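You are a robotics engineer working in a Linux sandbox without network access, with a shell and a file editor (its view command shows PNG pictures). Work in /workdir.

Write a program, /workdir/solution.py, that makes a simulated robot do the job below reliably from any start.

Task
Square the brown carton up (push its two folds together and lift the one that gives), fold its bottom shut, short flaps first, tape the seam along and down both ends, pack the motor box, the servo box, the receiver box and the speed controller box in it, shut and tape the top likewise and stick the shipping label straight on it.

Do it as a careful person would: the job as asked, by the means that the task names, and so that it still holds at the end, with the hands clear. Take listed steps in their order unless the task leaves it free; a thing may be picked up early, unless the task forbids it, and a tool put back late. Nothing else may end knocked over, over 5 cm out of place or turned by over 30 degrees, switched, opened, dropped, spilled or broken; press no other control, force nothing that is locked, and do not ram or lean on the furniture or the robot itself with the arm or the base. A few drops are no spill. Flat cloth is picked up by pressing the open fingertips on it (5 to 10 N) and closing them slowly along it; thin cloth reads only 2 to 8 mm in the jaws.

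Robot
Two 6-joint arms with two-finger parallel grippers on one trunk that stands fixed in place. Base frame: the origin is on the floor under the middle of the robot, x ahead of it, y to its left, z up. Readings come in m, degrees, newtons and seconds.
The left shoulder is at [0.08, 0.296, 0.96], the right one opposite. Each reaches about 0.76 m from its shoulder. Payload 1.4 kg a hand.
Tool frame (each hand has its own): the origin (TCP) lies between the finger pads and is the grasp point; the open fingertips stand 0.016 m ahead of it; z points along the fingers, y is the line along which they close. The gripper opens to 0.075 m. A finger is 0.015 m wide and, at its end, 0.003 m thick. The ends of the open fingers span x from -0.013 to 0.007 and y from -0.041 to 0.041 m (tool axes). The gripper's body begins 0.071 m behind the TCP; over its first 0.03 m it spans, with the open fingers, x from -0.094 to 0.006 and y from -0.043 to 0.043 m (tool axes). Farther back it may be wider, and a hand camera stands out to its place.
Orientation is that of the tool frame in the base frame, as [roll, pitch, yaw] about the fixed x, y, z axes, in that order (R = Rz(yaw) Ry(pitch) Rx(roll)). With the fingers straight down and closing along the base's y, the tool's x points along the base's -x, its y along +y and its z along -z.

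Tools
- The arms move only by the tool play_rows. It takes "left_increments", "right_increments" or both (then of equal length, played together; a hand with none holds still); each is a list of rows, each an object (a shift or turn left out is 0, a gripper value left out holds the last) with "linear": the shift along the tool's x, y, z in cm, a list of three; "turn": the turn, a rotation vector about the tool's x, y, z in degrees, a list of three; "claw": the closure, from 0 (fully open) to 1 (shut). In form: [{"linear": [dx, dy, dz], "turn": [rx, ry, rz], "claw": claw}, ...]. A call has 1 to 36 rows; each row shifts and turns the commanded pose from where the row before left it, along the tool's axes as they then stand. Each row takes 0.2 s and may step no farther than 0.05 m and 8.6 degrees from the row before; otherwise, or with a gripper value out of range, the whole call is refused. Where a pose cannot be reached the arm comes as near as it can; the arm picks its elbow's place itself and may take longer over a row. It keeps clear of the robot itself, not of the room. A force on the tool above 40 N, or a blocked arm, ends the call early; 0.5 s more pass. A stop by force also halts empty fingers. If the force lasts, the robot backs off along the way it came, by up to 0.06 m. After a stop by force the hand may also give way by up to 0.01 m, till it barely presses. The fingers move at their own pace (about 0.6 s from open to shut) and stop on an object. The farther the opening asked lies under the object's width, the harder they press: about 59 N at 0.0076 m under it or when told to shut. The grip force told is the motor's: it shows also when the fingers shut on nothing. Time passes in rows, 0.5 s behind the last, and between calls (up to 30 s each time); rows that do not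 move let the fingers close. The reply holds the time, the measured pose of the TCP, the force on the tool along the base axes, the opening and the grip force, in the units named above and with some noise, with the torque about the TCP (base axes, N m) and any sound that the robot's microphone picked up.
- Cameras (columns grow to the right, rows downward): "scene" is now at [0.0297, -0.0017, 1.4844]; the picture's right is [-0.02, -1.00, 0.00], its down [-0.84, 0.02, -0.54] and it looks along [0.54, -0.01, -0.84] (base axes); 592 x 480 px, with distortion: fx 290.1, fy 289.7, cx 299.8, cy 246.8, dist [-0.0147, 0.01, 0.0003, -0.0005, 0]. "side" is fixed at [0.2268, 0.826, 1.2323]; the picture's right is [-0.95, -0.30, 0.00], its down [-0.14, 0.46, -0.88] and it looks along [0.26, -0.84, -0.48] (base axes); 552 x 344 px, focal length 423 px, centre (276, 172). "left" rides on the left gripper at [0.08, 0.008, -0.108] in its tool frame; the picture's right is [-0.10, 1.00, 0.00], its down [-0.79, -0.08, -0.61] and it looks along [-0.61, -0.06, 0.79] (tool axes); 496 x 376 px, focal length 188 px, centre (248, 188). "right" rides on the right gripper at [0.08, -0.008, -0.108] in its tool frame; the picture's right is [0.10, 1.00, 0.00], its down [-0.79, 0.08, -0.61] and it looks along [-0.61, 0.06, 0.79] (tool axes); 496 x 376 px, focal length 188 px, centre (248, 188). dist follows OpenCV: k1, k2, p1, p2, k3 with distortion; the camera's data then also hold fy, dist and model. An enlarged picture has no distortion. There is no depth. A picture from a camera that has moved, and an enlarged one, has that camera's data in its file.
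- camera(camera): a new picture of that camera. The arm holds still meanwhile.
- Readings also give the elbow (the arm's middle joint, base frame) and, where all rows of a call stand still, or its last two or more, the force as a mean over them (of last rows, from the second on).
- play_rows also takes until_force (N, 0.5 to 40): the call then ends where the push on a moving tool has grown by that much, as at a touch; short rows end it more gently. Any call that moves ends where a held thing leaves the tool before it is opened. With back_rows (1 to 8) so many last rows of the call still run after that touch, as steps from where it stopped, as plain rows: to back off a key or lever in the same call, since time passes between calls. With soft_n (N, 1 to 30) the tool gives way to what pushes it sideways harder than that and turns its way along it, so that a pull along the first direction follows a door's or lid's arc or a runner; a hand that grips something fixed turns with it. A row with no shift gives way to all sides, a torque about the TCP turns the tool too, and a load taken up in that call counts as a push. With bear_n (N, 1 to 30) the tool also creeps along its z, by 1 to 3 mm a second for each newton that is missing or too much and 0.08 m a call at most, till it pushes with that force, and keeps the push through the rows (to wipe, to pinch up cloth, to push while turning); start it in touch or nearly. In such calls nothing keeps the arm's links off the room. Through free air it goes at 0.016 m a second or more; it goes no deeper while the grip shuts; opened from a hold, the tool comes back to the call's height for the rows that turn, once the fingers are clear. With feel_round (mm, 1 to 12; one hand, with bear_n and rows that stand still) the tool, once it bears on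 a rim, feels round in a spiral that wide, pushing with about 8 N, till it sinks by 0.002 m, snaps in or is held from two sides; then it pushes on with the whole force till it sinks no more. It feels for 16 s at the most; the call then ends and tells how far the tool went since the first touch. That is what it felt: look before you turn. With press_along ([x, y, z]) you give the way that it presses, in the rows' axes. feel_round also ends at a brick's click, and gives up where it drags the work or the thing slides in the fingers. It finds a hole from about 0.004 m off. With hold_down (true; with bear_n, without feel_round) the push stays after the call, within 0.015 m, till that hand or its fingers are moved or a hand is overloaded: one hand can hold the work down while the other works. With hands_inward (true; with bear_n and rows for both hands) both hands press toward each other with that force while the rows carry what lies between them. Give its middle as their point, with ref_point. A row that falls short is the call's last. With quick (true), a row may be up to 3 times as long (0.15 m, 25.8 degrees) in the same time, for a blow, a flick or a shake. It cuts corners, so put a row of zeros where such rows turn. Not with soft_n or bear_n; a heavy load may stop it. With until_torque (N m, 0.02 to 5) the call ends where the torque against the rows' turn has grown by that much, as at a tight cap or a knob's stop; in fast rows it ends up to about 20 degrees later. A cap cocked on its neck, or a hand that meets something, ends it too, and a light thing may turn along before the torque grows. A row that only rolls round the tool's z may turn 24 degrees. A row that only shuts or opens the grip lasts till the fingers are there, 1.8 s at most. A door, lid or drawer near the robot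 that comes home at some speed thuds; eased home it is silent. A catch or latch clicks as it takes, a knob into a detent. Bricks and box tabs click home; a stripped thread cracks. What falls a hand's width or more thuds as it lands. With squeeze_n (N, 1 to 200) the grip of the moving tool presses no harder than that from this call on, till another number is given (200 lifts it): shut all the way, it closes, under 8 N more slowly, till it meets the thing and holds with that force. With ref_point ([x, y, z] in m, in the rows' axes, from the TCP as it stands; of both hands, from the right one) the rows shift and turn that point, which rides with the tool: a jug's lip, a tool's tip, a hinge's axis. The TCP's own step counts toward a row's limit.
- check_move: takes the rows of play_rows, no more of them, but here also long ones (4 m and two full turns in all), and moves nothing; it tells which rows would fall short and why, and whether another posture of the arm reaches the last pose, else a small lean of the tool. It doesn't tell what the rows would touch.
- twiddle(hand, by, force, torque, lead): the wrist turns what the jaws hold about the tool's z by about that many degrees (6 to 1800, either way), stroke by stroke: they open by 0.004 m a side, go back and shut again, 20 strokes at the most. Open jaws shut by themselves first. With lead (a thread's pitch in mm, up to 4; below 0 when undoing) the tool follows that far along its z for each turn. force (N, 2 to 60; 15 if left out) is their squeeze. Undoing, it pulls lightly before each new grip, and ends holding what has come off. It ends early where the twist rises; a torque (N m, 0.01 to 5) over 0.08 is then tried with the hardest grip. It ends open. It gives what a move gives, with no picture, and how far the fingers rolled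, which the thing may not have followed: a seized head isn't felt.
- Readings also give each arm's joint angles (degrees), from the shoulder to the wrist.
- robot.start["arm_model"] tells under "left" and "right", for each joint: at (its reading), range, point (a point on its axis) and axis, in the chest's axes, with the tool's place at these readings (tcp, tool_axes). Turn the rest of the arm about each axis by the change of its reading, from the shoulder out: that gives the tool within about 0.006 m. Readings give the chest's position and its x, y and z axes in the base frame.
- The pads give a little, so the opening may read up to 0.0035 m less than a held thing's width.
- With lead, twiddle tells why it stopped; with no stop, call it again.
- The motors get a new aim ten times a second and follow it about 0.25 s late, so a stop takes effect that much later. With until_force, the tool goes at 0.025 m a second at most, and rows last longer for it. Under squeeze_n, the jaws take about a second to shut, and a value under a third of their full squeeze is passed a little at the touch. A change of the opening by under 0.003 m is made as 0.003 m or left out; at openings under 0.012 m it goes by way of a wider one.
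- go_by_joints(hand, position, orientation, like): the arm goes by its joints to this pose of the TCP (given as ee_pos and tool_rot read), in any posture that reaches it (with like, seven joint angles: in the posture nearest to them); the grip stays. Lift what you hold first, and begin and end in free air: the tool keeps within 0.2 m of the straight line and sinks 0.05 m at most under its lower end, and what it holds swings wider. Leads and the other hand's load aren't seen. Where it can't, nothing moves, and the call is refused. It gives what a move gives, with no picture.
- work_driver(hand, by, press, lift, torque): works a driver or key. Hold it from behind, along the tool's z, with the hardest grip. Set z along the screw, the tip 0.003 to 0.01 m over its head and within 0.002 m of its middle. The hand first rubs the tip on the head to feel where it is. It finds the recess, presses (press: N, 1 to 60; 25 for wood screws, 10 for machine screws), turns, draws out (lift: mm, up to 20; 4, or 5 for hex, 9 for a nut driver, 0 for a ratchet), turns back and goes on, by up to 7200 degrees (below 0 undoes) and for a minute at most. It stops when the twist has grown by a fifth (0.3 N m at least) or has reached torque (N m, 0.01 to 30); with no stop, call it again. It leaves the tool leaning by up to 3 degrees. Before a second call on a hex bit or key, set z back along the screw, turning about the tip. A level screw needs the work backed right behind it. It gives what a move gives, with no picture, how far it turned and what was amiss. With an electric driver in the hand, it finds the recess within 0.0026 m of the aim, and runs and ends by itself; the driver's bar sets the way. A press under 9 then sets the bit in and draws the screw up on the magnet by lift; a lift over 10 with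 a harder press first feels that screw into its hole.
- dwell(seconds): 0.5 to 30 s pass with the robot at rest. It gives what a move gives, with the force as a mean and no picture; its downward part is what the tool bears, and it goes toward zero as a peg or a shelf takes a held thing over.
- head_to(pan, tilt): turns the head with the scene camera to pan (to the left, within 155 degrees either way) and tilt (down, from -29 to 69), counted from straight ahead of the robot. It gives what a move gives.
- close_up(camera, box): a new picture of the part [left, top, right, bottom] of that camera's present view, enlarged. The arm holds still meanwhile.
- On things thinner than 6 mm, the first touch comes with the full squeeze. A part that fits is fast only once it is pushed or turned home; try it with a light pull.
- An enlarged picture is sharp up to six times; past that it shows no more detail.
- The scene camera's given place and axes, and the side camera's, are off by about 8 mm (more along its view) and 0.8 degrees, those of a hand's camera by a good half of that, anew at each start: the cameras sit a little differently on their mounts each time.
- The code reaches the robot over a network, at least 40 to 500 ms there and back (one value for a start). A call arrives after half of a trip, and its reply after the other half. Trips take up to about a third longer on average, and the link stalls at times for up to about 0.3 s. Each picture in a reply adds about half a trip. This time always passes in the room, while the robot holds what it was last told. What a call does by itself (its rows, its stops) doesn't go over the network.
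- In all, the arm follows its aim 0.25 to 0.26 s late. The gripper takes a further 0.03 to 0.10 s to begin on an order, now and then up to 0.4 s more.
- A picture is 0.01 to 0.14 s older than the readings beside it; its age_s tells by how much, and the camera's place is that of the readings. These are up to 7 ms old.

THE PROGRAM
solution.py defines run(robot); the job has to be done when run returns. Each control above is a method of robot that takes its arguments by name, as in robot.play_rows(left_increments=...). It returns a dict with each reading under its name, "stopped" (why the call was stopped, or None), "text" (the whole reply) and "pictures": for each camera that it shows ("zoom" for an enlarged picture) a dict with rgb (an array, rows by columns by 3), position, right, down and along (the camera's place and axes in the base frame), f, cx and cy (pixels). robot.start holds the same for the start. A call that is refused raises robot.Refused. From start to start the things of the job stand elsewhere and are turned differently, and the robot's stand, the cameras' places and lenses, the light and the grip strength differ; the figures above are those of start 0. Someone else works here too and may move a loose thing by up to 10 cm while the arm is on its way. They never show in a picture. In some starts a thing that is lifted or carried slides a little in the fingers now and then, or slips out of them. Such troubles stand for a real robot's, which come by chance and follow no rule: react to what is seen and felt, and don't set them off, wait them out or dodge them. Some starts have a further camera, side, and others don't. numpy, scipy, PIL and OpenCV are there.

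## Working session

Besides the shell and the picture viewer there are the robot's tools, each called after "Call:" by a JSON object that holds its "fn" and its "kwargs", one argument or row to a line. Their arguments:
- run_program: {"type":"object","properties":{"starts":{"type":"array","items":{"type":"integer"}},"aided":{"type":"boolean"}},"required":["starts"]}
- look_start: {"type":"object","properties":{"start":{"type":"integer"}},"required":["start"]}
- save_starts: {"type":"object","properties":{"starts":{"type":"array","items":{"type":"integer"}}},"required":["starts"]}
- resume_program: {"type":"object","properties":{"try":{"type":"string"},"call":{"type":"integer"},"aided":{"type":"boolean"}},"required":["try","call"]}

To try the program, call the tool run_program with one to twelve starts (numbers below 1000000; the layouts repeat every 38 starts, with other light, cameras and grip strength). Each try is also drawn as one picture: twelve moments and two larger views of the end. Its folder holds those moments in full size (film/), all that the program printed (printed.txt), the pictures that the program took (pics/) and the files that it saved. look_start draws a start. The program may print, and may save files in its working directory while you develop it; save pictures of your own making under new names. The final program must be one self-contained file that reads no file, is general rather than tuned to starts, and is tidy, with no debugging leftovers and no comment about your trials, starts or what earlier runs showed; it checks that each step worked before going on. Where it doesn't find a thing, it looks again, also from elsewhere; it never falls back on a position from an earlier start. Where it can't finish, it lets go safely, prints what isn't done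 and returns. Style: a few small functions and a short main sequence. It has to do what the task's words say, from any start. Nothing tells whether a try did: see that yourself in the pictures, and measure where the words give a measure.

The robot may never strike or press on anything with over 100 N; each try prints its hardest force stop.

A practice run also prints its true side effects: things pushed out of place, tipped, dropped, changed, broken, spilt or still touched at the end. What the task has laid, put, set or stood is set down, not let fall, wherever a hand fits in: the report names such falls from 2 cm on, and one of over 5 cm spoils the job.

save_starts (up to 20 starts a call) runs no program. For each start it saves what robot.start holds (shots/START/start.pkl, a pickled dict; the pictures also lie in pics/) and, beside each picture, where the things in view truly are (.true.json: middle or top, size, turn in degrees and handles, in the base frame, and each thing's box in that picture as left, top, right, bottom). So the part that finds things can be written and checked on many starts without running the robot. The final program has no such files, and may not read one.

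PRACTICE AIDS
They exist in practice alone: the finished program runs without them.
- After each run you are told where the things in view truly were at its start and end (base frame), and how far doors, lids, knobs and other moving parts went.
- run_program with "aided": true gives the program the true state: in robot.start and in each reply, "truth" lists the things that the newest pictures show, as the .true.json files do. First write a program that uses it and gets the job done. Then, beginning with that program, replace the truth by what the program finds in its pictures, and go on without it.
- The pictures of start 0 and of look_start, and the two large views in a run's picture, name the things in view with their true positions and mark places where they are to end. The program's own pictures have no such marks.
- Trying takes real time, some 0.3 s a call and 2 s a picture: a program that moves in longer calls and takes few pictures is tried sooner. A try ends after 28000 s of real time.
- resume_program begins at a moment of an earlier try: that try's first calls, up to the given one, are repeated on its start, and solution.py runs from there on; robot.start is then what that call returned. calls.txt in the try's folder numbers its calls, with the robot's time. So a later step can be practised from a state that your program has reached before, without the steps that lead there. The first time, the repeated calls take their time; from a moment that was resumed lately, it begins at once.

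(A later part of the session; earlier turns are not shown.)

```bash
cd /workdir && cat src/rig.py src/look.py
```

```text
def between(a, b, t):
    return a[0] + (b[0] - a[0]) * t, a[1] @ Rotation.from_rotvec(t * turn_of(a[1].T @ b[1]), degrees=True).as_matrix()


def jacobian(hand, q, point):
    """How a point of the tool (in tool axes) shifts for each joint's turn, in metres a radian."""
    def place(q):
        p, R = pose_at(hand, q)
        return p + R @ point
    return np.column_stack([place(q + 0.01 * d) - place(q) for d in np.eye(6)]) / np.radians(0.01)


def nudged(hand, pose, by):
    """A pose after the joints have turned by so many degrees."""
    q = joints_for(hand, *pose)
    p, R = pose_at(hand, q + by)
    return pose[0] + p - pose_at(hand, q)[0], R


def loaded(hand, pose, force, point=TIP):
    """The aim that leaves the soft arm at this pose while it pushes with this force."""
    if not np.any(force):
        return pose
    return nudged(hand, pose, np.degrees(jacobian(hand, joints_for(hand, *pose), point).T @ force / STIFFNESS))


def at(place, R, point=TIP):
    """The tool pose that brings a point of the tool to a place."""
    return place - R @ point, R


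def up(pose, by):
    return pose[0] + by * Z, pose[1]


def sag(hand, q):
    """How far the links give under their own weight, as degrees in each joint."""
    (elbow, _), (knuckle, _), (wrist, _), (p, R) = links(hand, q + np.vstack([np.zeros(6), 0.01 * np.eye(6)]))
    energy = (5.9 * (p + R @ vec(-0.035, 0, -0.1)) + 4.4 * wrist + 9.8 * knuckle + 11.8 * elbow)[:, 2]
    return FLEX * (energy[1:] - energy[0]) / np.radians(0.01)


def true_pose(hand, q, error):
    """Where the tool is for a posture (with its sag), given the joints' zero errors and the arm's shift in millimetres."""
    p, R = pose_at(hand, q + error[:6])
    return p + error[6:] / 1000, R


def remounted(pic, error, read=(np.zeros(3), LEVEL), true=(np.zeros(3), LEVEL)):
    """A picture whose camera is corrected for the error of its mount (degrees, millimetres) and of the hand that bears it."""
    turn = true[1] @ Rotation.from_rotvec(error[:3], degrees=True).as_matrix() @ read[1].T
    position = true[0] + true[1] @ (read[1].T @ (vec(*pic["position"]) - read[0]) + error[3:] / 1000)
    return dict(pic, position=position, **{key: turn @ pic[key] for key in ("right", "down", "along")})


class Rig:
    """The robot, with its poses and pictures corrected by the calibration, and what it knows of the things round it."""

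    def __init__(self, robot):
        self.robot, self.reply, self.view = robot, robot.start, None
        self.error = {hand: np.zeros(9) for hand in HANDS}
        self.mount = {camera: np.zeros(6) for camera in HANDS + ("scene",)}
        self.sent = {hand: self.read(hand) for hand in HANDS}
        self.seen, self.things, self.load = {}, {"table": [TABLE_BLOCK]}, {hand: () for hand in HANDS}
        self.edges = self.carton = self.roll = self.station = self.seam = self.home = self.rest = None
        self.taken, self.heard = {}, ""
        self.weight = {hand: (0.0, TIP) for hand in HANDS}

    def read(self, hand):
        return vec(*self.reply[hand + "_ee_pos"]), Rotation.from_euler("xyz", self.reply[hand + "_tool_rot"], degrees=True).as_matrix()

    def posture(self, hand, pose):
        q = joints_for(hand, *pose)
        return q + sag(hand, q)

    def joints(self, hand, pose):
        """The joint readings (and the sag) that go with a true pose."""
        return joints_for(hand, pose[0] - self.error[hand][6:] / 1000, pose[1]) - self.error[hand][:6]

    def pose(self, hand):
        return true_pose(hand, self.posture(hand, self.read(hand)), self.error[hand])

    def aim(self, hand):
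        pose = true_pose(hand, self.posture(hand, self.sent[hand]), self.error[hand])
        return loaded(hand, pose, -self.weight[hand][0] * Z, self.weight[hand][1])

    def order(self, hand, pose):
        q = self.joints(hand, loaded(hand, pose, self.weight[hand][0] * Z, self.weight[hand][1]))
        if margin(q) < -5:
            raise Trouble("the %s hand cannot reach %s" % (hand, pose[0].round(2)))
        return pose_at(hand, q - sag(hand, q))

    def tip(self, hand):
        p, R = self.pose(hand)
        return p + R @ TIP

    def force(self, hand):
        return vec(*self.reply[hand + "_contact_force"])

    def gap(self, hand):
        return self.reply[hand + "_finger_gap"]

    def move(self, ways, step=0.035, turn=7.0, claw=None, **options):
        """Leads one or both hands through way points, in step with each other. Tells whether it ran to the end."""
        count = max(len(way) for way in ways.values())
        ways = {hand: [self.sent[hand]] + [self.order(hand, way[min(k, len(way) - 1)]) for k in range(count)] for hand, way in ways.items()}
        poses = {hand: [] for hand in ways}
        for k in range(count):
            rows = int(np.ceil(max([1.0] + [max(np.linalg.norm(w[k + 1][0] - w[k][0]) / step,
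                                                np.linalg.norm(turn_of(w[k][1].T @ w[k + 1][1])) / turn) for w in ways.values()])))
            for hand, w in ways.items():
                poses[hand] += [between(w[k], w[k + 1], (i + 1) / rows) for i in range(rows)]
        for first in range(0, len(poses[hand]), 36):
            call = {}
            for hand in ways:
                call[hand + "_increments"] = rows = []
                for p, R in poses[hand][first:first + 36]:
                    p0, R0 = self.sent[hand]
                    rows.append({"linear": (100 * R0.T @ (p - p0)).tolist(), "turn": turn_of(R0.T @ R).tolist()})
                    if claw is not None:
                        rows[-1]["claw"] = float(claw)
                    self.sent[hand] = p, R
            self.reply = self.robot.play_rows(**call, **options)
            self.heard += "".join(self.reply["text"].partition("heard:")[2].splitlines()[:1])
            if self.reply["stopped"] or "out of reach" in self.reply["text"]:
                self.sent.update({hand: self.read(hand) for hand in (HANDS if self.reply["stopped"] else ways)})
                return False
        return True

    def settle(self, goals):
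        """Makes up for what the joints' friction has left of the way to a pose in free air."""
        return self.move({hand: [nudged(hand, self.aim(hand), self.joints(hand, goal) - self.joints(hand, self.pose(hand)))] for hand, goal in goals.items()})

    def grip(self, hand, opening, **options):
        return self.move({hand: [self.aim(hand)]}, claw=1 - opening / OPEN, **options)

    def balls(self, hand, q=None, gap=None):
        q = self.joints(hand, self.pose(hand)) if q is None else q
        balls = arm_balls(hand, q + self.error[hand][:6], self.gap(hand) if gap is None else gap, self.load[hand])
        return balls + np.r_[self.error[hand][6:] / 1000, 0]

    def room(self, hand, gap=None, but=()):
        """A function that tells how much room the arm has in given postures, with all else as it stands now."""
        other = self.balls(OTHER[hand])[0] + (0, 0, 0, 0.012)
        blocks = FIXED + [block for name, parts in self.things.items() if name not in but for block in parts]
        return lambda q: clearance(self.balls(hand, q, gap), blocks, None if OTHER[hand] in but else other)

    def ease(self, hand, poses, gap=None, but=()):
        """The least room or reach that the arm has left in these poses."""
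        postures = np.array([self.joints(hand, pose) for pose in poses])
        spare = leeway(postures)
        return spare if spare < 0 else min(spare, self.room(hand, gap, but)(postures).min())

    def route(self, hand, goal, gap=None):
        self.order(hand, goal)
        way = find_route(self.joints(hand, self.aim(hand)), self.joints(hand, goal), self.room(hand, max(self.gap(hand), gap or 0)))
        return [true_pose(hand, q, self.error[hand]) for a, b in zip(way, way[1:]) for q in stride(a, b, 6.0)[1:]]

    def travel(self, hand, goal, then=(), opening=None):
        """Takes a hand through free air to a pose, and straight on through further ones."""
        claw = None if opening is None else 1 - opening / OPEN
        way = self.route(hand, goal, opening) + list(then)
        if not self.move({hand: way}, step=0.045, turn=8.0, claw=claw):
            raise Trouble("the %s arm was stopped on its way" % hand)
        if np.linalg.norm(self.pose(hand)[0] - way[-1][0]) > 0.007 and not self.weight[hand][0]:
            self.sent[hand] = self.order(hand, self.pose(hand))
            self.move({hand: way[-1:]})

    def picture(self, camera, place=None, half=None):
        """A new picture, enlarged round a place if one is given, with a mask of what the arms leave to be seen."""
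        if place is None:
            pic = self.robot.camera(camera=camera)["pictures"][camera]
        else:
            box = frame_round(self.view if camera == "scene" else self.picture(camera), place, half)
            pic = self.robot.close_up(camera=camera, box=box.tolist())["pictures"]["zoom"]
        pic = remounted(pic, self.mount[camera], *([] if camera == "scene" else [self.read(camera), self.pose(camera)]))
        pic["shown"] = np.ones(pic["rgb"].shape[:2], np.uint8)
        for ball in np.concatenate([self.balls(hand)[0] for hand in HANDS]):
            if pixel_size(pic, ball[:3]) * pic["f"] > 0.04 + ball[3]:
                cv2.circle(pic["shown"], np.int32(project(pic, ball[:3])[0]).tolist(), int((ball[3] + 0.003) / pixel_size(pic, ball[:3])), 0, -1)
        return pic


def panel_block(panel):
    middle, u, v = panel
    return middle, np.column_stack([unit(u), unit(v), unit(np.cross(u, v))]), vec(np.linalg.norm(u), np.linalg.norm(v), 0.002)


def note(rig, name, found):
    """Remembers where a thing is, and the blocks that the arms must keep out of."""
    rig.seen[name] = found
    if name == "tape gun":
        rig.things[name] = [(found[0] + found[1] @ middle, found[1], half) for middle, half in GUN_BLOCKS]
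    elif name == "label":
        rig.things["feeder"] = [(found[0] + found[1] @ vec(0.015, 0, -0.037), found[1], vec(0.073, 0.06, 0.039))]
    else:
        rig.things[name] = [found]
    return found


def park(rig, hands=HANDS):
    for hand in hands:
        if np.abs(joints_for(hand, *rig.pose(hand)) - AWAY).max() > 8:
            rig.travel(hand, pose_at(hand, AWAY))


def table_views(rig):
    park(rig)
    return [rig.picture("scene", vec(0.5, y, TABLE), 0.34) for y in (-0.22, 0.1, 0.45)]


def other_views(rig):
    """Pictures of the whole table, from the head and then from each hand."""
    yield from table_views(rig)
    for hand, y in itertools.product(HANDS, (0.35, 0.1)):
        rig.travel(hand, (vec(0.3, y * SIDE[hand], 1.02), rot(Y, -20) @ DOWN))
        pic = rig.picture(hand)
        park(rig)
        yield pic


def find(rig, name, pictures=None):
    """Looks for the gun, the label or a box: in the pictures given or where it was last, and then elsewhere."""
    spot = {"tape gun": spot_gun, "label": spot_label}.get(name, lambda pic: spot_box(pic, name))
    if pictures is None:
        pictures = [rig.picture("scene", rig.things.get(name, [rig.seen[name]])[0][0], 0.24 if name == "tape gun" else 0.16)]
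    for pic in itertools.chain(pictures, other_views(rig)):
        found = spot(pic)
        if found is not None:
            return note(rig, name, found)
    raise Trouble("the %s is not to be seen" % name)


def note_carton(rig, x, roll):
    rig.carton, rig.roll = x, roll
    rig.things["carton"] = [panel_block(panel) for panel in carton_panels(x, roll)]


def fit_carton(rig, reach, turn, free=(), rolls=None):
    """The carton's values and roll as the head camera shows it now, near those expected, and how well they are borne out."""
    place = vec(*rig.carton[:2], TABLE + 0.05)
    edges = Edges(rig.picture("scene", place, 0.26 + reach / 2), place)
    starts = [rig.carton.copy() for _ in range(4 if free else 1)]
    for (index, values), k in itertools.product(free, (1, 2, 3)):
        starts[k][index] = values[(len(values) - 1) * (k - 1) * 2 // 5]
    fits = [(*edges.fit(lambda x: carton_panels(x, roll), starts, reach, turn, free), roll) for roll in rolls or [rig.roll]]
    x, _, share, roll = max(fits, key=lambda f: f[1])
    return x, roll, share


def find_carton(rig, free=(), rolls=None):
    """Looks at the carton with the arms out of the way. free: index and trial values of its shear or flaps."""
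    park(rig)
    if rig.carton[3] > 60 and all(index != 3 for index, _ in free):
        free = [(3, np.arange(78, 103, 2)), *free]
    for reach, turn, enough in ((0.04, 15, 0.075), (0.15, 50, 0.04)):
        x, roll, share = fit_carton(rig, reach, turn, free, rolls)
        if share > enough:
            note_carton(rig, x, roll)
            return x
    raise Trouble("the carton does not stand as it should")


def follow_carton(rig, reach, free=()):
    """Looks at the carton past the arms, and tells how far it has shifted."""
    before = rig.carton
    x, roll, share = fit_carton(rig, reach, 10, free)
    if share > 0.05:
        note_carton(rig, x, roll)
    return np.linalg.norm(rig.carton[:2] - before[:2])


def survey(rig):
    pictures = table_views(rig)
    rig.edges, card = spot_table(rig.picture("scene", vec(0.5, 0.1, TABLE), 0.8))
    for name in ("tape gun", "label", *BOXES):
        find(rig, name, pictures)
    middle = vec(0.47, 0.1, TABLE)
    note_carton(rig, Edges(pictures[1], middle).fit(lambda x: carton_panels(x, 0), [np.r_[middle[:2], 90, 2, np.zeros(8)]], 0.17, 180)[0], 0)
    rig.things["card"] = [card]
    rig.things.pop("unknown", None)


def fingertip_misfit(pic, pose, gap, pixels):
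    """In millimetres."""
    tips = pose[0] + ((FINGER[:4].mean(axis=0) + gap / 2 * Y) * [(1, -1, 1), (1, 1, 1)]) @ pose[1].T
    return ((project(pic, tips) - pixels) * 1000 * pixel_size(pic, pose[0])).ravel()


def show_fingers(rig, hand):
    """Shows the open fingers to the head camera in many postures, and sets the hand's own camera by them."""
    sightings = []
    for posture in SHOWN:
        rig.travel(hand, pose_at(hand, vec(*posture)), opening=OPEN)
        pose, gap = rig.pose(hand), rig.gap(hand)
        pic = rig.picture("scene", pose[0], 0.11)
        pixels = spot_fingertips(pic, pose, gap, 36)
        if pixels is not None:
            sightings.append((hand, rig.posture(hand, rig.read(hand)), pic, gap, pixels))
        if not rig.mount[hand].any():
            own = rig.picture(hand, pose[0] + pose[1] @ TIP, 0.065)
            pixels = spot_fingertips(own, pose, gap, 14)
            if pixels is not None:
                rig.mount[hand] = least_squares(lambda e: np.r_[fingertip_misfit(remounted(own, e, pose, pose), pose, gap, pixels) / 0.3,
                                                                e / CAMERA_DOUBT * 2], np.zeros(6)).x
    park(rig, [hand])
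    if len(sightings) < 7:
        raise Trouble("the %s fingers are not to be seen" % hand)
    return sightings


def adjust(rig, sightings, touches):
    """Fits the head camera's place and the arms' errors to the fingertips seen and the table felt."""
    def misfit(x):
        error = dict(zip(HANDS, x[6:].reshape(2, 9)))
        seen = [fingertip_misfit(remounted(pic, x[:6]), true_pose(hand, q, error[hand]), *rest) for hand, q, pic, *rest in sightings]
        felt = [1000 * (lowest(true_pose(hand, q, error[hand])) - height) for hand, q, height in touches]
        usual = [1000 * (true_pose(hand, q + sag(hand, q), error[hand])[0] - pose_at(hand, q)[0]) - USUAL_SHIFT for hand in HANDS for q in [USUAL]]
        return np.r_[np.ravel(seen) / 0.6, np.ravel(felt) / 0.6, np.ravel(usual) / 2.5, x / np.r_[CAMERA_DOUBT, ARM_DOUBT, ARM_DOUBT]]
    x = least_squares(misfit, np.zeros(24), method="lm").x
    x = least_squares(misfit, x, loss="soft_l1", f_scale=2, max_nfev=8).x
    rig.mount["scene"], rig.error = x[:6], dict(zip(HANDS, x[6:].reshape(2, 9)))


def lowest(pose):
    """The height of the lowest corner of the shut fingertips."""
    return pose[0][2] + (np.vstack([FINGER[:4], FINGER[:4] * (1, -1, 1)]) @ pose[1][2]).min()


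def table_spots(rig, wish, edge=0.04):
    """Places on the table, the nearest to a wish first."""
    front, right, left = rig.edges
    spots = np.array(list(itertools.product(np.arange(front + edge, 0.66, 0.015), np.arange(right + edge, left - edge, 0.015), [TABLE])))
    return spots[np.argsort(np.linalg.norm(spots[:, :2] - wish[:2], axis=1))]


def feel_down(rig, hand, pose, first):
    """Lowers the hand in small steps from so far over a pose till it bears on something. Tells how far the arm has given."""
    rig.move({hand: [up(pose, first)]})
    idle = rig.force(hand)[2]
    for height in np.arange(first - 0.0025, -0.026, -0.0025):
        if rig.reply["stopped"]:
            break
        rig.move({hand: [up(pose, height)]})
        if rig.force(hand)[2] > idle + 8:
            return 0.0012 * (rig.force(hand)[2] - idle) * np.sum((pose[0][:2] - (0.06, 0.3 * SIDE[hand])) ** 2)
    raise Trouble("the table is not to be felt")


def touch_table(rig, hand, wish):
    """Sets the shut fingertips lightly on a free spot of the table. Tells the posture and the height that it stands for."""
    for spot in table_spots(rig, wish):
        pose = at(spot, rot(Z, heading(spot - vec(0.06, 0.3 * SIDE[hand], 0))) @ rot(Y, -120 * max(wish[0] - 0.4, 0)) @ DOWN)
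        if rig.ease(hand, [pose, up(pose, 0.05)], 0, ["table"]) > 0.03:
            rig.travel(hand, up(pose, 0.05), opening=0)
            give = feel_down(rig, hand, pose, 0.018)
            touch = hand, rig.posture(hand, rig.read(hand)), TABLE - give
            rig.move({hand: [up(pose, 0.05)]})
            return [touch]
    return []


def calibrate(rig):
    rig.reply = rig.robot.head_to(pan=10, tilt=55)
    rig.things["unknown"] = UNKNOWN
    park(rig)
    rig.view = rig.picture("scene")
    sightings = [sighting for hand in HANDS for sighting in show_fingers(rig, hand)]
    adjust(rig, sightings, [])
    survey(rig)
    touches = []
    for hand in HANDS:
        touches += touch_table(rig, hand, vec(0.3, 0.33 * SIDE[hand])) + touch_table(rig, hand, vec(0.58, 0.15 * SIDE[hand]))
        park(rig, [hand])
    adjust(rig, sightings, touches)
    survey(rig)
```

```bash
cd /workdir && cat src/boxes.py src/fold.py
```

```text
def back_off(rig):
    """Takes both hands away from whatever they touch."""
    for hand in HANDS:
        p, R = rig.pose(hand)
        ways = [(p + d, R) for d in (0.05 * unit(Z - R[:, 2]), 0.04 * Z, -0.04 * R[:, 2])]
        if rig.room(hand)(rig.joints(hand, (p, R)))[0] < 0.02:
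            rig.move({hand: [max(ways, key=lambda pose: rig.ease(hand, [pose]))]}, step=0.015)


def persist(rig, done, act, what, tries=4):
    """Acts till a thing is seen to be done."""
    for attempt in range(tries + 1):
        if done():
            return
        try:
            if attempt < tries:
                act()
        except Trouble as trouble:
            print("once more, since", trouble)
            let_go(rig)
    raise Trouble(what)


def let_go(rig):
    """Backs off, and puts what a hand still holds back where it came from."""
    back_off(rig)
    for hand in list(rig.taken):
        if rig.gap(hand) > 0.005:
            set_down(rig, hand, rig.taken[hand])
        release(rig, hand, 0)


def must(rig, ways, **options):
    if not rig.move(ways, **options):
        raise Trouble("a hand was stopped")


def box_grip(block, lean, along=0.0, tilt=0.0):
    middle, axes, half = block
    return at(middle + (half[2] - 0.015) * Z + along * axes[:, 0], axes @ rot(X, tilt) @ rot(Y, -lean) @ DOWN)


def box_balls(block):
    middle, axes, half = block
    return np.column_stack([middle + np.vstack([CUBE, CUBE * (0, 1, 1)]) * (half - 0.01) @ axes.T, np.full(16, 0.012)])


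def grip_ease(rig, hand, name, block, *way):
    pose = box_grip(block, *way)
    return rig.ease(hand, [up(pose, 0.002), up(pose, 0.03), up(pose, 0.07)], 2 * block[2][1] + 0.02, [name, OTHER[hand]])


def best_grip(rig, hand, name, block, ways=None):
    """The easiest way (heading, lean, offset, tilt) for a hand to take a box, or None. A box taken askew turns in the jaws."""
    middle, axes, half = block
    skews = [0] if ways else [0, -14, 14, -28, 28]
    ways = ways or [(lean, along, tilt) for tilt in (0, -10, 10, -20, 20) for along in (0, 0.02 - half[0]) for lean in (0, 10, 20, 30, 40, 45, 50)]
    best, found = -9, None
    for way, skew, turn in itertools.product(ways, skews, (0, 180)):
        cost = way[0] / 400 - 10 * way[1] + abs(way[2]) / 40 + abs(skew) / 50
        if 1 - cost > best:
            room = grip_ease(rig, hand, name, (middle, axes @ rot(Z, turn + skew), half), *way)
            if room > 0.001 and min(room / 0.007, 1) - cost > best:
                best, found = min(room / 0.007, 1) - cost, (heading(axes[:, 0]) + turn + skew, *way)
    return found


def take_box(rig, hand, name, yaw, *way):
    """Picks a box up, after a last look with the hand's own camera."""
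    middle, axes, half = rig.seen[name]
    rig.travel(hand, up(box_grip((middle, rot(Z, yaw), half), *way), 0.07), opening=min(2 * half[1] + 0.024, OPEN))
    found = spot_box(rig.picture(hand, middle, 0.12), name, middle[2] - half[2])
    if found is None or np.linalg.norm(found[0] - middle) > 0.015:
        raise Trouble("the %s has been moved" % name)
    block = vec(*found[0][:2], middle[2]), rot(Z, yaw + wrap(heading(found[1][:, 0]) - heading(axes[:, 0]), 90)), half
    pose, held, balls = box_grip(block, *way), box_grip(block, *way[:2]), box_balls(block)
    pick_up(rig, hand, name, pose, np.column_stack([(balls[:, :3] - held[0]) @ held[1], balls[:, 3]]), 2 * half[1] - 0.001)
    must(rig, {hand: [up(pose, 0.06)]}, step=0.02)


def release(rig, hand, by):
    rig.weight[hand], rig.load[hand] = (0.0, TIP), ()
    rig.taken.pop(hand, None)
    rig.grip(hand, min(rig.gap(hand) + by, OPEN))


def set_down(rig, hand, pose):
    rig.travel(hand, up(pose, 0.07), [up(pose, 0.03)])
    rig.settle({hand: up(pose, 0.03)})
    rig.move({hand: [up(rig.aim(hand), -0.03)]}, step=0.012)
    release(rig, hand, 0.016)
    rig.move({hand: [up(rig.aim(hand), 0.07)]}, step=0.025)


def pick_up(rig, hand, name, pose, balls, width):
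    """Comes down on a thing from just over it, and grips it. balls: its shape in the tool's axes."""
    must(rig, {hand: [up(pose, 0.04)]})
    rig.settle({hand: up(pose, 0.04)})
    must(rig, {hand: [up(rig.aim(hand), -0.04)]}, step=0.012)
    rig.grip(hand, 0)
    if abs(rig.gap(hand) - width) > 0.008:
        release(rig, hand, 0.02)
        raise Trouble("the %s is not in the fingers" % name)
    rig.things.pop(name, None)
    rig.load[hand], rig.taken[hand] = balls, pose


def free_spots(rig, hand, name, wish, suits):
    """Blocks where the hand can set a box down with room round it, and the lean that it needs, the nearest to a wish first."""
    half = rig.seen[name][2]
    others = [block for other, parts in rig.things.items() if other not in (name, "table") for block in parts]
    for spot in table_spots(rig, wish, 0.035):
        if clearance(np.r_[spot + 0.02 * Z, half[1]][None], others) > 0.02:
            pan = heading(spot - vec(0.06, 0.3 * SIDE[hand], 0))
            for turn in (0, -30, 30, -60, 60):
                block = spot + half[2] * Z, rot(Z, pan + turn), half
                if clearance(box_balls(block), others) > 0.02 and suits(block):
                    yield block


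def shift_box(rig, name, wishes):
    """Moves a box on the table. wishes: a hand, where it would best put the box, and a test of the place, in the order preferred."""
    for (hand, wish, suits), ways in itertools.product(wishes, (None, [(40, 0.0, 0)])):
        grip = best_grip(rig, hand, name, rig.seen[name], ways)
        for block in free_spots(rig, hand, name, wish, suits) if grip else ():
            if grip_ease(rig, hand, name, block, *grip[1:3]) > 0.001:
                park(rig, [OTHER[hand]])
                take_box(rig, hand, name, *grip)
                set_down(rig, hand, box_grip(block, *grip[1:3]))
                return note(rig, name, block)


def rolling_place(rig):
    return vec(max(0.405, rig.edges[0] + 0.085), 0.03)


def squaring_room(rig, x, but=()):
    """The room that the flat carton, with a hand at each fold, has at a place."""
    tips = min(rig.ease(hand, [pose], 0, ["table", "carton", OTHER[hand], *but]) for hand, pose in fold_tips(x, 0.02).items())
    fixed = rig.things["feeder"] + rig.things["tape gun"] + rig.things["card"]
    return min(tips, clearance(np.column_stack([flat_rim(x), np.zeros(len(flat_rim(x)))]), fixed))


def flat_goal(rig):
    """The values of the flat carton at the nearest place where it can be squared."""
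    near = max(0.355, rig.edges[0] + 0.075)
    goals = [np.r_[x, y, 90, rig.carton[3:]] for x in np.arange(near, max(near, 0.42) + 0.001, 0.01) for y in np.arange(-0.08, 0.09, 0.01)]
    return max(goals, key=lambda x: min(squaring_room(rig, x, BOXES), 0.022) - 0.02 * np.linalg.norm(x[:2] - rig.carton[:2]))


def flat_rim(x):
    grid = np.array(list(itertools.product(np.linspace(-0.18, 0.18, 10), np.linspace(-0.127, 0.127, 8), [0])))
    return vec(x[0], x[1], TABLE + 0.004) + grid @ rot(Z, x[2]).T


def work_space(rig):
    """Blocks that the carton and the hands need on the table."""
    goal = flat_goal(rig)
    way = [rig.carton + (goal - rig.carton) * t for t in np.linspace(0.25, 1, 4)]
    blocks = [(vec(*x[:2], TABLE), rot(Z, x[2]), vec(0.19, 0.135, 0.1)) for x in way]
    blocks.append((vec(goal[0] + 0.025, goal[1] - 0.215, TABLE), LEVEL, vec(0.095, 0.1, 0.1)))
    return blocks + [(vec(*place, TABLE), rot(Z, t), vec(0.175, 0.075, 0.1)) for t in (0, 45, 90, 135) for place in (rolling_place(rig), rig.station)]


def clear_table(rig):
    """Moves the boxes that are in the way, or that only the left hand reaches, to the right."""
    def in_reach(block, name, ways=None):
        return best_grip(rig, "right", name, block, ways or [(lean, 0.0, 0) for lean in (10, 30, 50)])

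    def aside(block):
        return clearance(box_balls(block), space) > 0

    def astray():
        park(rig)
        blocks = {name: find(rig, name) for name in BOXES}
        return [name for name, block in blocks.items() if not aside(block) or not best_grip(rig, "right", name, block)]

    def shift():
        for name in astray():
            if shift_box(rig, name, [("right", vec(0.36, -0.34), lambda block: aside(block) and in_reach(block, name)),
                                     ("left", vec(0.45, -0.2), lambda block: in_reach(block, name))]):
                return
    choose_station(rig)
    space = work_space(rig)
    persist(rig, lambda: not astray(), shift, "there is no room for the carton", 9)


def stance(rig, height=TABLE):
    """The carton's middle at a height, the direction of its seam and the level direction to the right of that."""
    s = rot(Z, rig.carton[2]) @ X
    return vec(*rig.carton[:2], height), s, np.cross(s, Z)


def expect(rig, place=None, yaw=None, roll=None, angles={}):
    """Notes how the carton should stand after a move. angles: new values of shear and flaps by their index."""
    x = rig.carton.copy()
    x[:2], x[2] = x[:2] if place is None else place[:2], x[2] if yaw is None else yaw
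    x[list(angles)] = list(angles.values())
    note_carton(rig, x, rig.roll if roll is None else roll)


def come_to_carton(rig, poses, openings={}):
    """Takes both hands to poses near the carton, and makes sure that it is still there."""
    for hand in ("right", "left"):
        rig.travel(hand, poses[hand], opening=openings.get(hand, 0))
    before = rig.carton
    if follow_carton(rig, 0.11) > 0.012:
        raise Trouble("the carton has been moved")
    note_carton(rig, before, rig.roll)


def drag_flat(rig, goal):
    """Slides the flat carton toward a goal under two fingertips, as upright as the reach allows, lest they dig in."""
    start = rig.carton

    def tip(hand, part, height=0.0, force=0 * Z):
        x = start + part * (goal - start)
        place = vec(*x[:2], TABLE + 0.009 + height) + rot(Z, x[2] - start[2]) @ spots[hand]
        return loaded(hand, at(place, leaning(180 - splay * SIDE[hand], tilt, 0)), force)
    found = []
    for (splay, tilt), near, shift, turn in itertools.product(((0, 10), (0, 20), (20, 30), (45, 38)), (0, 0.03, 0.06), (0, -0.04, 0.04), (0, -20, 20)):
        spots = {hand: vec(-near, shift, 0) + 0.085 * SIDE[hand] * rot(Z, turn) @ Y for hand in HANDS}
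        if (np.abs(np.array(list(spots.values())) @ rot(Z, start[2]))[:, :2] < (0.16, 0.11)).all():
            room = 0.012
            for part in (0, 0.35, 0.7, 1):
                balls = [rig.balls(hand, rig.joints(hand, tip(hand, part)), 0) for hand in HANDS]
                room = min(room, clearance(balls[0], [], balls[1][0])[0] / 2, *[rig.ease(hand, [tip(hand, part), tip(hand, part, 0.04)], 0, ["table", "carton", OTHER[hand]]) for hand in HANDS])
                found += [(room + 0.01 * part - tilt / 9000 - near / 90, spots, splay, tilt, part)] * (part > 0)
    _, spots, splay, tilt, part = max(found, key=lambda f: f[0])
    come_to_carton(rig, {hand: tip(hand, 0, 0.04) for hand in HANDS})
    pull = {hand: 3 * unit(tip(hand, part)[0] - tip(hand, 0)[0] + 1e-6) - 8 * Z for hand in HANDS}
    ways = {hand: [tip(hand, 0, 0.008), tip(hand, 0, 0, -8 * Z), *[tip(hand, t * part, 0, pull[hand]) for t in np.linspace(0.1, 1, 7)],
                   tip(hand, part, 0, -4 * Z), tip(hand, part, 0.04)] for hand in HANDS}
    end = start + part * (goal - start)
    expect(rig, end, end[2])
    must(rig, ways, step=0.012)


def lay_straight(rig):
    def straight():
        x = find_carton(rig)
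        return np.abs(x[:2] - goal[:2]).max() < 0.025 and abs(x[2] - 90) < 8 and squaring_room(rig, x) > 0.006
    goal = flat_goal(rig)
    persist(rig, straight, lambda: drag_flat(rig, goal), "the flat carton does not come to lie straight", 6)


def fold_tips(x, off, height=0.0):
    """Poses of the shut fingertips so far outside the flat carton's two folds."""
    axes = rot(Z, x[2] - 90)
    return {hand: at(vec(*x[:2], TABLE + 0.0018 + height) + SIDE[hand] * (0.18 + off) * axes[:, 1], axes @ rot(X, tilt) @ DOWN)
            for hand, tilt in (("left", -40), ("right", 45))}


def push_folds(rig, higher):
    """Pushes the two folds together, lifts the right one, and leads it on past square so that the creases take a set."""
    middle, s, n = stance(rig)
    level = rot(Z, rig.carton[2] - 90) @ DOWN
    off = {"left": 0.007, "right": 0.02}
    come_to_carton(rig, {hand: fold_tips(rig.carton, off[hand], 0.035)[hand] for hand in HANDS})
    must(rig, {hand: [fold_tips(rig.carton, off[hand], height)[hand] for height in (0.008, -0.004)] for hand in HANDS}, step=0.005)
    floor = {hand: rig.tip(hand)[2] + 0.00013 * rig.force(hand)[2] for hand in HANDS}
    anchor = vec(*rig.tip("left")[:2], floor["left"])

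    def left(force):
        return loaded("left", at(anchor, rot(n, -40) @ level), -force * unit(0.6 * s + Z))

    def right(angle, tilt, lift, force, beyond=0.0):
        place = anchor - (0.21 + 0.15 * cosd(angle) + beyond) * s + (0.15 * sind(angle) + floor["right"] - floor["left"] + lift) * Z
        return loaded("right", at(place, rot(n, tilt) @ level), force)
    ways = {"left": [left(8)] * 2, "right": [right(0, 45, higher, 0 * Z, 0.027), right(0, 45, higher, 0 * Z)]}
    for angle, push, tilt, lift in ((2, 8, 45, 0), (2, 16, 48, 0.015), (5, 20, 52, 0.025), (15, 17, 55, 0.02), (30, 11, 55, 0.015), (45, 7, 55, 0.015),
                                    (60, 5, 55, 0.01), (75, 4, 50, 0.005), (90, 4, 45, 0), (100, 4, 40, -0.003)):
        ways["left"].append(left(6 + 0.5 * push))
        ways["right"].append(right(angle, tilt, lift + higher - 0.0052, push * unit((0.21 + 0.15 * cosd(angle)) * s - (0.15 * sind(angle) + lift) * Z)))
    expect(rig, middle + 0.07 * s, angles={3: 85})
    must(rig, ways, step=0.008)
    must(rig, {"right": [right(100, 35, 0.002, 3 * s - 8 * Z, 0.006)]}, step=0.004)
    must(rig, {"left": [at(anchor + 0.02 * s + 0.03 * Z, rot(n, -40) @ level), at(anchor + 0.06 * s + 0.1 * Z, rot(n, -30) @ level)]})
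    park(rig, ["left"])
    must(rig, {"right": [right(angle, 35, 0.002, 3 * s - 8 * Z, 0.006) for angle in (110, 120, 130, 142)]}, step=0.008)
    rig.reply = rig.robot.dwell(seconds=15)
    must(rig, {"right": [right(angle, 35, 0.005, -8 * Z, 0.006) for angle in range(140, 79, -10)] + [right(80, 35, 0.04, 0 * Z, 0.02)]}, step=0.012)


def rack(rig, last):
    """Leads the upper wall over to an angle under one fingertip, holds it there and lets it come back."""
    middle, s, _ = stance(rig)
    first = rig.carton[3]

    def top(angle, height=0.0, force=0 * Z):
        place = middle + (0.075 * cosd(first) - 0.06 - 0.15 * cosd(angle)) * s + (0.15 * sind(angle) + 0.007 + height) * Z
        return loaded("right", at(place, rot(-np.cross(Z, s), 20) @ rot(Z, rig.carton[2] - 90) @ DOWN), force)
    rig.travel("right", top(first, 0.04), opening=0)
    must(rig, {"right": [top(angle, 0, 2 * np.sign(last - first) * s - 8 * Z) for angle in np.linspace(first, last, 9)]}, step=0.008)
    rig.reply = rig.robot.dwell(seconds=15)
    must(rig, {"right": [top(angle, 0.002, -8 * Z) for angle in np.linspace(last, 88, 8)] + [top(88, 0.04)]}, step=0.01)


def square_up(rig):
    heights, angles = iter((0.0045, 0.003, 0.0055, 0.004, 0.002)), iter(range(146, 170, 5))

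    def act():
        if rig.carton[3] < 60:
            push_folds(rig, next(heights))
        else:
            rack(rig, next(angles))
    persist(rig, lambda: find_carton(rig, [(3, np.arange(2, 110, 2))])[3] > 83, act, "the carton does not square up", 5)


def wall_tip(hand, place, yaw, off=0.0, force=0.0):
    """A shut fingertip at an end wall. The right hand turns along, or the finger's flank would meet the wall."""
    out, swing = SIDE[hand] * rot(Z, yaw) @ X, (yaw - 90) * (hand == "right")
    return loaded(hand, at(place + (0.1126 + off) * out, leaning(105 * SIDE[hand] + swing / 2, 45, 20 + swing)), -force * out)


def carry(rig, way, goal, roll):
    """Takes the carton by its end walls between two fingertips, on which it can turn, and leads them through places and yaws."""
    come_to_carton(rig, {hand: up(wall_tip(hand, *way[0], 0.03), 0.02) for hand in HANDS})
    must(rig, {hand: [wall_tip(hand, *way[0], 0.012), wall_tip(hand, *way[0]), wall_tip(hand, *way[0], 0, 15)] for hand in HANDS}, step=0.006)
    expect(rig, goal, way[-1][1], roll)
    must(rig, {hand: [wall_tip(hand, *step, 0, 15) for step in way[1:]] + [wall_tip(hand, *way[-1]), up(wall_tip(hand, *way[-1], 0.025), 0.01)] for hand in HANDS}, step=0.012)


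def slide_way(start, yaw, goal, goal_yaw):
    return [(start + (vec(*goal[:2], start[2]) - start) * t, yaw + (goal_yaw - yaw) * t) for t in np.linspace(0, 1, 7)]


def move_carton(rig, goal, yaw, slack=0.012, twist=4):
    """Slides and turns the standing carton to a place."""
    def there():
        x = find_carton(rig)
        return np.linalg.norm(x[:2] - goal) < slack and abs(x[2] - yaw) < twist

    def act():
        carry(rig, slide_way(stance(rig, HINGE[rig.roll] - 0.025)[0], rig.carton[2], goal, yaw), goal, rig.roll)
    persist(rig, there, act, "the carton does not come to its place")


def tip_over(rig, goal):
    """Rolls the carton a quarter turn away from the robot, over its far edge, and slides it to a place."""
    near, high, depth, tall = {0: (0.037, 0.0935, 0.1265, 0.0785), 90: (0.055, 0.155, 0.0785, 0.1265), 180: (0.035, 0.0865, 0.0525, 0.0785)}[rig.roll]
    middle, s, n = stance(rig, TABLE + high)
    back, foot = near + depth, max(0.33, rig.edges[0] + 0.03)
    way = [(middle - near * n, rig.carton[2])]
    if abs(rig.carton[2] - 90) > 15:
        way = slide_way(*way[0], vec(foot + 0.01, goal[1]), 90)
    (start, yaw), balance = way[-1], np.degrees(np.arctan2(back, high))
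    arc = [vec(foot + high * sind(t) - back * cosd(t), goal[1], TABLE + high * cosd(t) + back * sind(t))
           for t in np.r_[np.linspace(0, balance, 5)[1:], np.linspace(balance, 90, 5)[1:]]]
    way += [(vec(*(start + (arc[3] - start) * t)[:2], p[2]), yaw + (90 - yaw) * t) for t, p in zip(np.linspace(0.25, 1, 4), arc)]
    way += [(p, 90) for p in arc[4:]] + [(arc[-1] - 0.004 * Z, 90), (vec(goal[0] + high - tall, goal[1], arc[-1][2]), 90)]
    carry(rig, way, goal, rig.roll + 90)


def roll_to(rig, roll, goal):
    def there():
        find_carton(rig, rolls=[roll - 90, roll])
        return rig.roll == roll
    persist(rig, there, lambda: tip_over(rig, goal), "the carton does not tip over", 3)


def stand_up(rig):
    roll_to(rig, 90, rolling_place(rig))
    move_carton(rig, rolling_place(rig), 90, 0.025, 10)


def flap_spot(hinge, inward, angle, radius, off):
    """A place so far along a flap that is folded in by an angle, and so far off its outer face."""
    return hinge + radius * (sind(angle) * inward + cosd(angle) * Z) + off * (sind(angle) * Z - cosd(angle) * inward)


def short_tips(rig, *steps):
    """Poses of both hands' open fingers at the short flaps. steps: angle, lean, radius and distance from the flap."""
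    top, s, _ = stance(rig, HINGE[rig.roll] - 0.0035)
    return {hand: [at(flap_spot(top - 0.105 * inward, inward, angle, radius, off), frame(inward * sind(lean) - Z * cosd(lean), x=-inward))
                   for angle, lean, radius, off in steps] for hand in HANDS for inward in [-SIDE[hand] * s]}


def first_of(ways):
    return {hand: way[0] for hand, way in ways.items()}


def upper_flaps(rig, kind):
    """The indices of the upper pair of long (0) or short (2) flaps among the carton's values."""
    return [(4 if rig.roll == 90 else 8) + kind + k for k in (0, 1)]


def flap_angles(rig, kind, low, high):
    return find_carton(rig, [(k, np.arange(low, high, 3.0)) for k in upper_flaps(rig, kind)])[upper_flaps(rig, kind)]


def expect_flaps(rig, kind, angle):
    expect(rig, angles=dict.fromkeys(upper_flaps(rig, kind), angle))


def fold_short_flaps(rig):
    """Folds both short flaps in, far past level, and holds them there till they stay about level."""
    def act():
        least = rig.carton[upper_flaps(rig, 2)].min()
        under = [(-80, 40, 0.115, 0.01), (-80, 40, 0.075, 0.01), (-70, 40, 0.065, 0.012)] if least < -25 else [(least, 40, 0.066, 0.03)]
        fold = [(angle, 40, 0.058, 0.006) for angle in (-45, -20, 0, 20, 45, 70, 90) if angle > least - 6]
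        over = [(110, 40, 0.058), (125, 36, 0.055)] + ([(150, 28, 0.05), (158, 18, 0.05)] if rig.roll == 90 else [(140, 30, 0.05), (152, 24, 0.05)])
        come_to_carton(rig, first_of(short_tips(rig, *under)), {hand: OPEN for hand in HANDS})
        must(rig, short_tips(rig, *under, *fold[:1]), step=0.02)
        expect_flaps(rig, 2, 86)
        must(rig, short_tips(rig, *fold[1:]), step=0.04)
        must(rig, short_tips(rig, *[(*step, 0.006) for step in over]), step=0.015)
        rig.reply = rig.robot.dwell(seconds=15)
        must(rig, short_tips(rig, *[(*step, 0.012) for step in over[::-1]], (90, 40, 0.058, 0.012), (65, 40, 0.058, 0.012), (30, 40, 0.07, 0.04)), step=0.02)
    persist(rig, lambda: flap_angles(rig, 2, -75, 110).min() > 72, act, "the short flaps do not stay down", 3)


def spread_short_flaps(rig):
    """Bends the short top flaps outward, so that a hand can get in."""
    def act():
        least = rig.carton[10:].max()
        inside = short_tips(rig, (least, 40, 0.058, -0.034))
        come_to_carton(rig, {hand: up(way[0], 0.035) for hand, way in inside.items()}, {hand: OPEN for hand in HANDS})
        steps = [(angle, 40, 0.058, off) for angle, off in ((0, -0.022), (-20, -0.014), (-40, -0.008), (-60, -0.005), (-80, -0.005), (-100, -0.005), (-112, -0.005))]
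        must(rig, {hand: inside[hand] + way for hand, way in short_tips(rig, *[step for step in steps if step[0] < least + 10]).items()}, step=0.015)
        expect_flaps(rig, 2, -62)
        rig.reply = rig.robot.dwell(seconds=3)
        must(rig, short_tips(rig, *[(angle, 40, 0.058, -0.008) for angle in (-100, -80, -60)], (-55, 40, 0.058, -0.04)), step=0.02)
    persist(rig, lambda: flap_angles(rig, 2, -90, 30).max() < -48, act, "the top flaps do not stay open", 3)


def long_tip(rig, hand, angle, radius=0.061, off=0.004, push=0.0, down=0.0):
    """A hand's aim at its long flap: the left with one open finger, the right with the shut ones."""
    top, s, n = stance(rig, HINGE[rig.roll])
    inward, lean = SIDE[hand] * n, rot(Z, -120) @ s
    R = frame(n * sind(25) - Z * cosd(25), x=-s) if hand == "left" else frame(-lean * sind(55) - Z * cosd(55), x=lean)
    point = TIP + 0.039 * np.sign(R[:, 1] @ n) * (hand == "left") * Y
    return loaded(hand, at(flap_spot(top - 0.0768 * inward, inward, angle, radius, off), R, point), push * inward - down * Z, point)


def crease_long_flaps(rig):
    """Folds each long flap down while the other hand steadies the carton. They spring back about half way."""
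    tip = functools.partial(long_tip, rig)
    arc = ((8, 3.5, 0), (24, 5.5, 1), (40, 5, 3), (58, 3, 4.5), (75, 1.5, 6))
    come_to_carton(rig, {hand: tip(hand, 0, 0.07, 0.038) for hand in HANDS}, {"left": OPEN})
    must(rig, {hand: [tip(hand, 0, radius, 0.02), tip(hand, 0, radius)] for hand, radius in (("left", 0.061), ("right", 0.028))}, step=0.02)
    expect_flaps(rig, 0, 55)
    must(rig, {"left": [tip("left", angle, push=push, down=down) for angle, push, down in arc] + [tip("left", 90, 0.066, down=10)],
               "right": [tip("right", 0, 0.028, push=push) for _, push, _ in arc] + [tip("right", 0, 0.028)]}, step=0.04)
    must(rig, {"right": [tip("right", 0, 0.028, 0.012), tip("right", 0, off=0.012), tip("right", 0)]}, step=0.02)
    must(rig, {"right": [tip("right", angle, push=push, down=down) for angle, push, down in arc] + [tip("right", 90, 0.056, down=7)],
               "left": [tip("left", 90, 0.066, push=push, down=10) for _, push, _ in arc] + [tip("left", 90, 0.066, down=7)]}, step=0.04)
    rig.reply = rig.robot.dwell(seconds=10)
    must(rig, {hand: [up(rig.pose(hand), 0.075)] for hand in HANDS})


def fold_long_flaps(rig):
    move_carton(rig, rig.station, rig.seam)
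    persist(rig, lambda: flap_angles(rig, 0, -15, 90).min() > 38, lambda: crease_long_flaps(rig), "the long flaps do not fold", 3)
```

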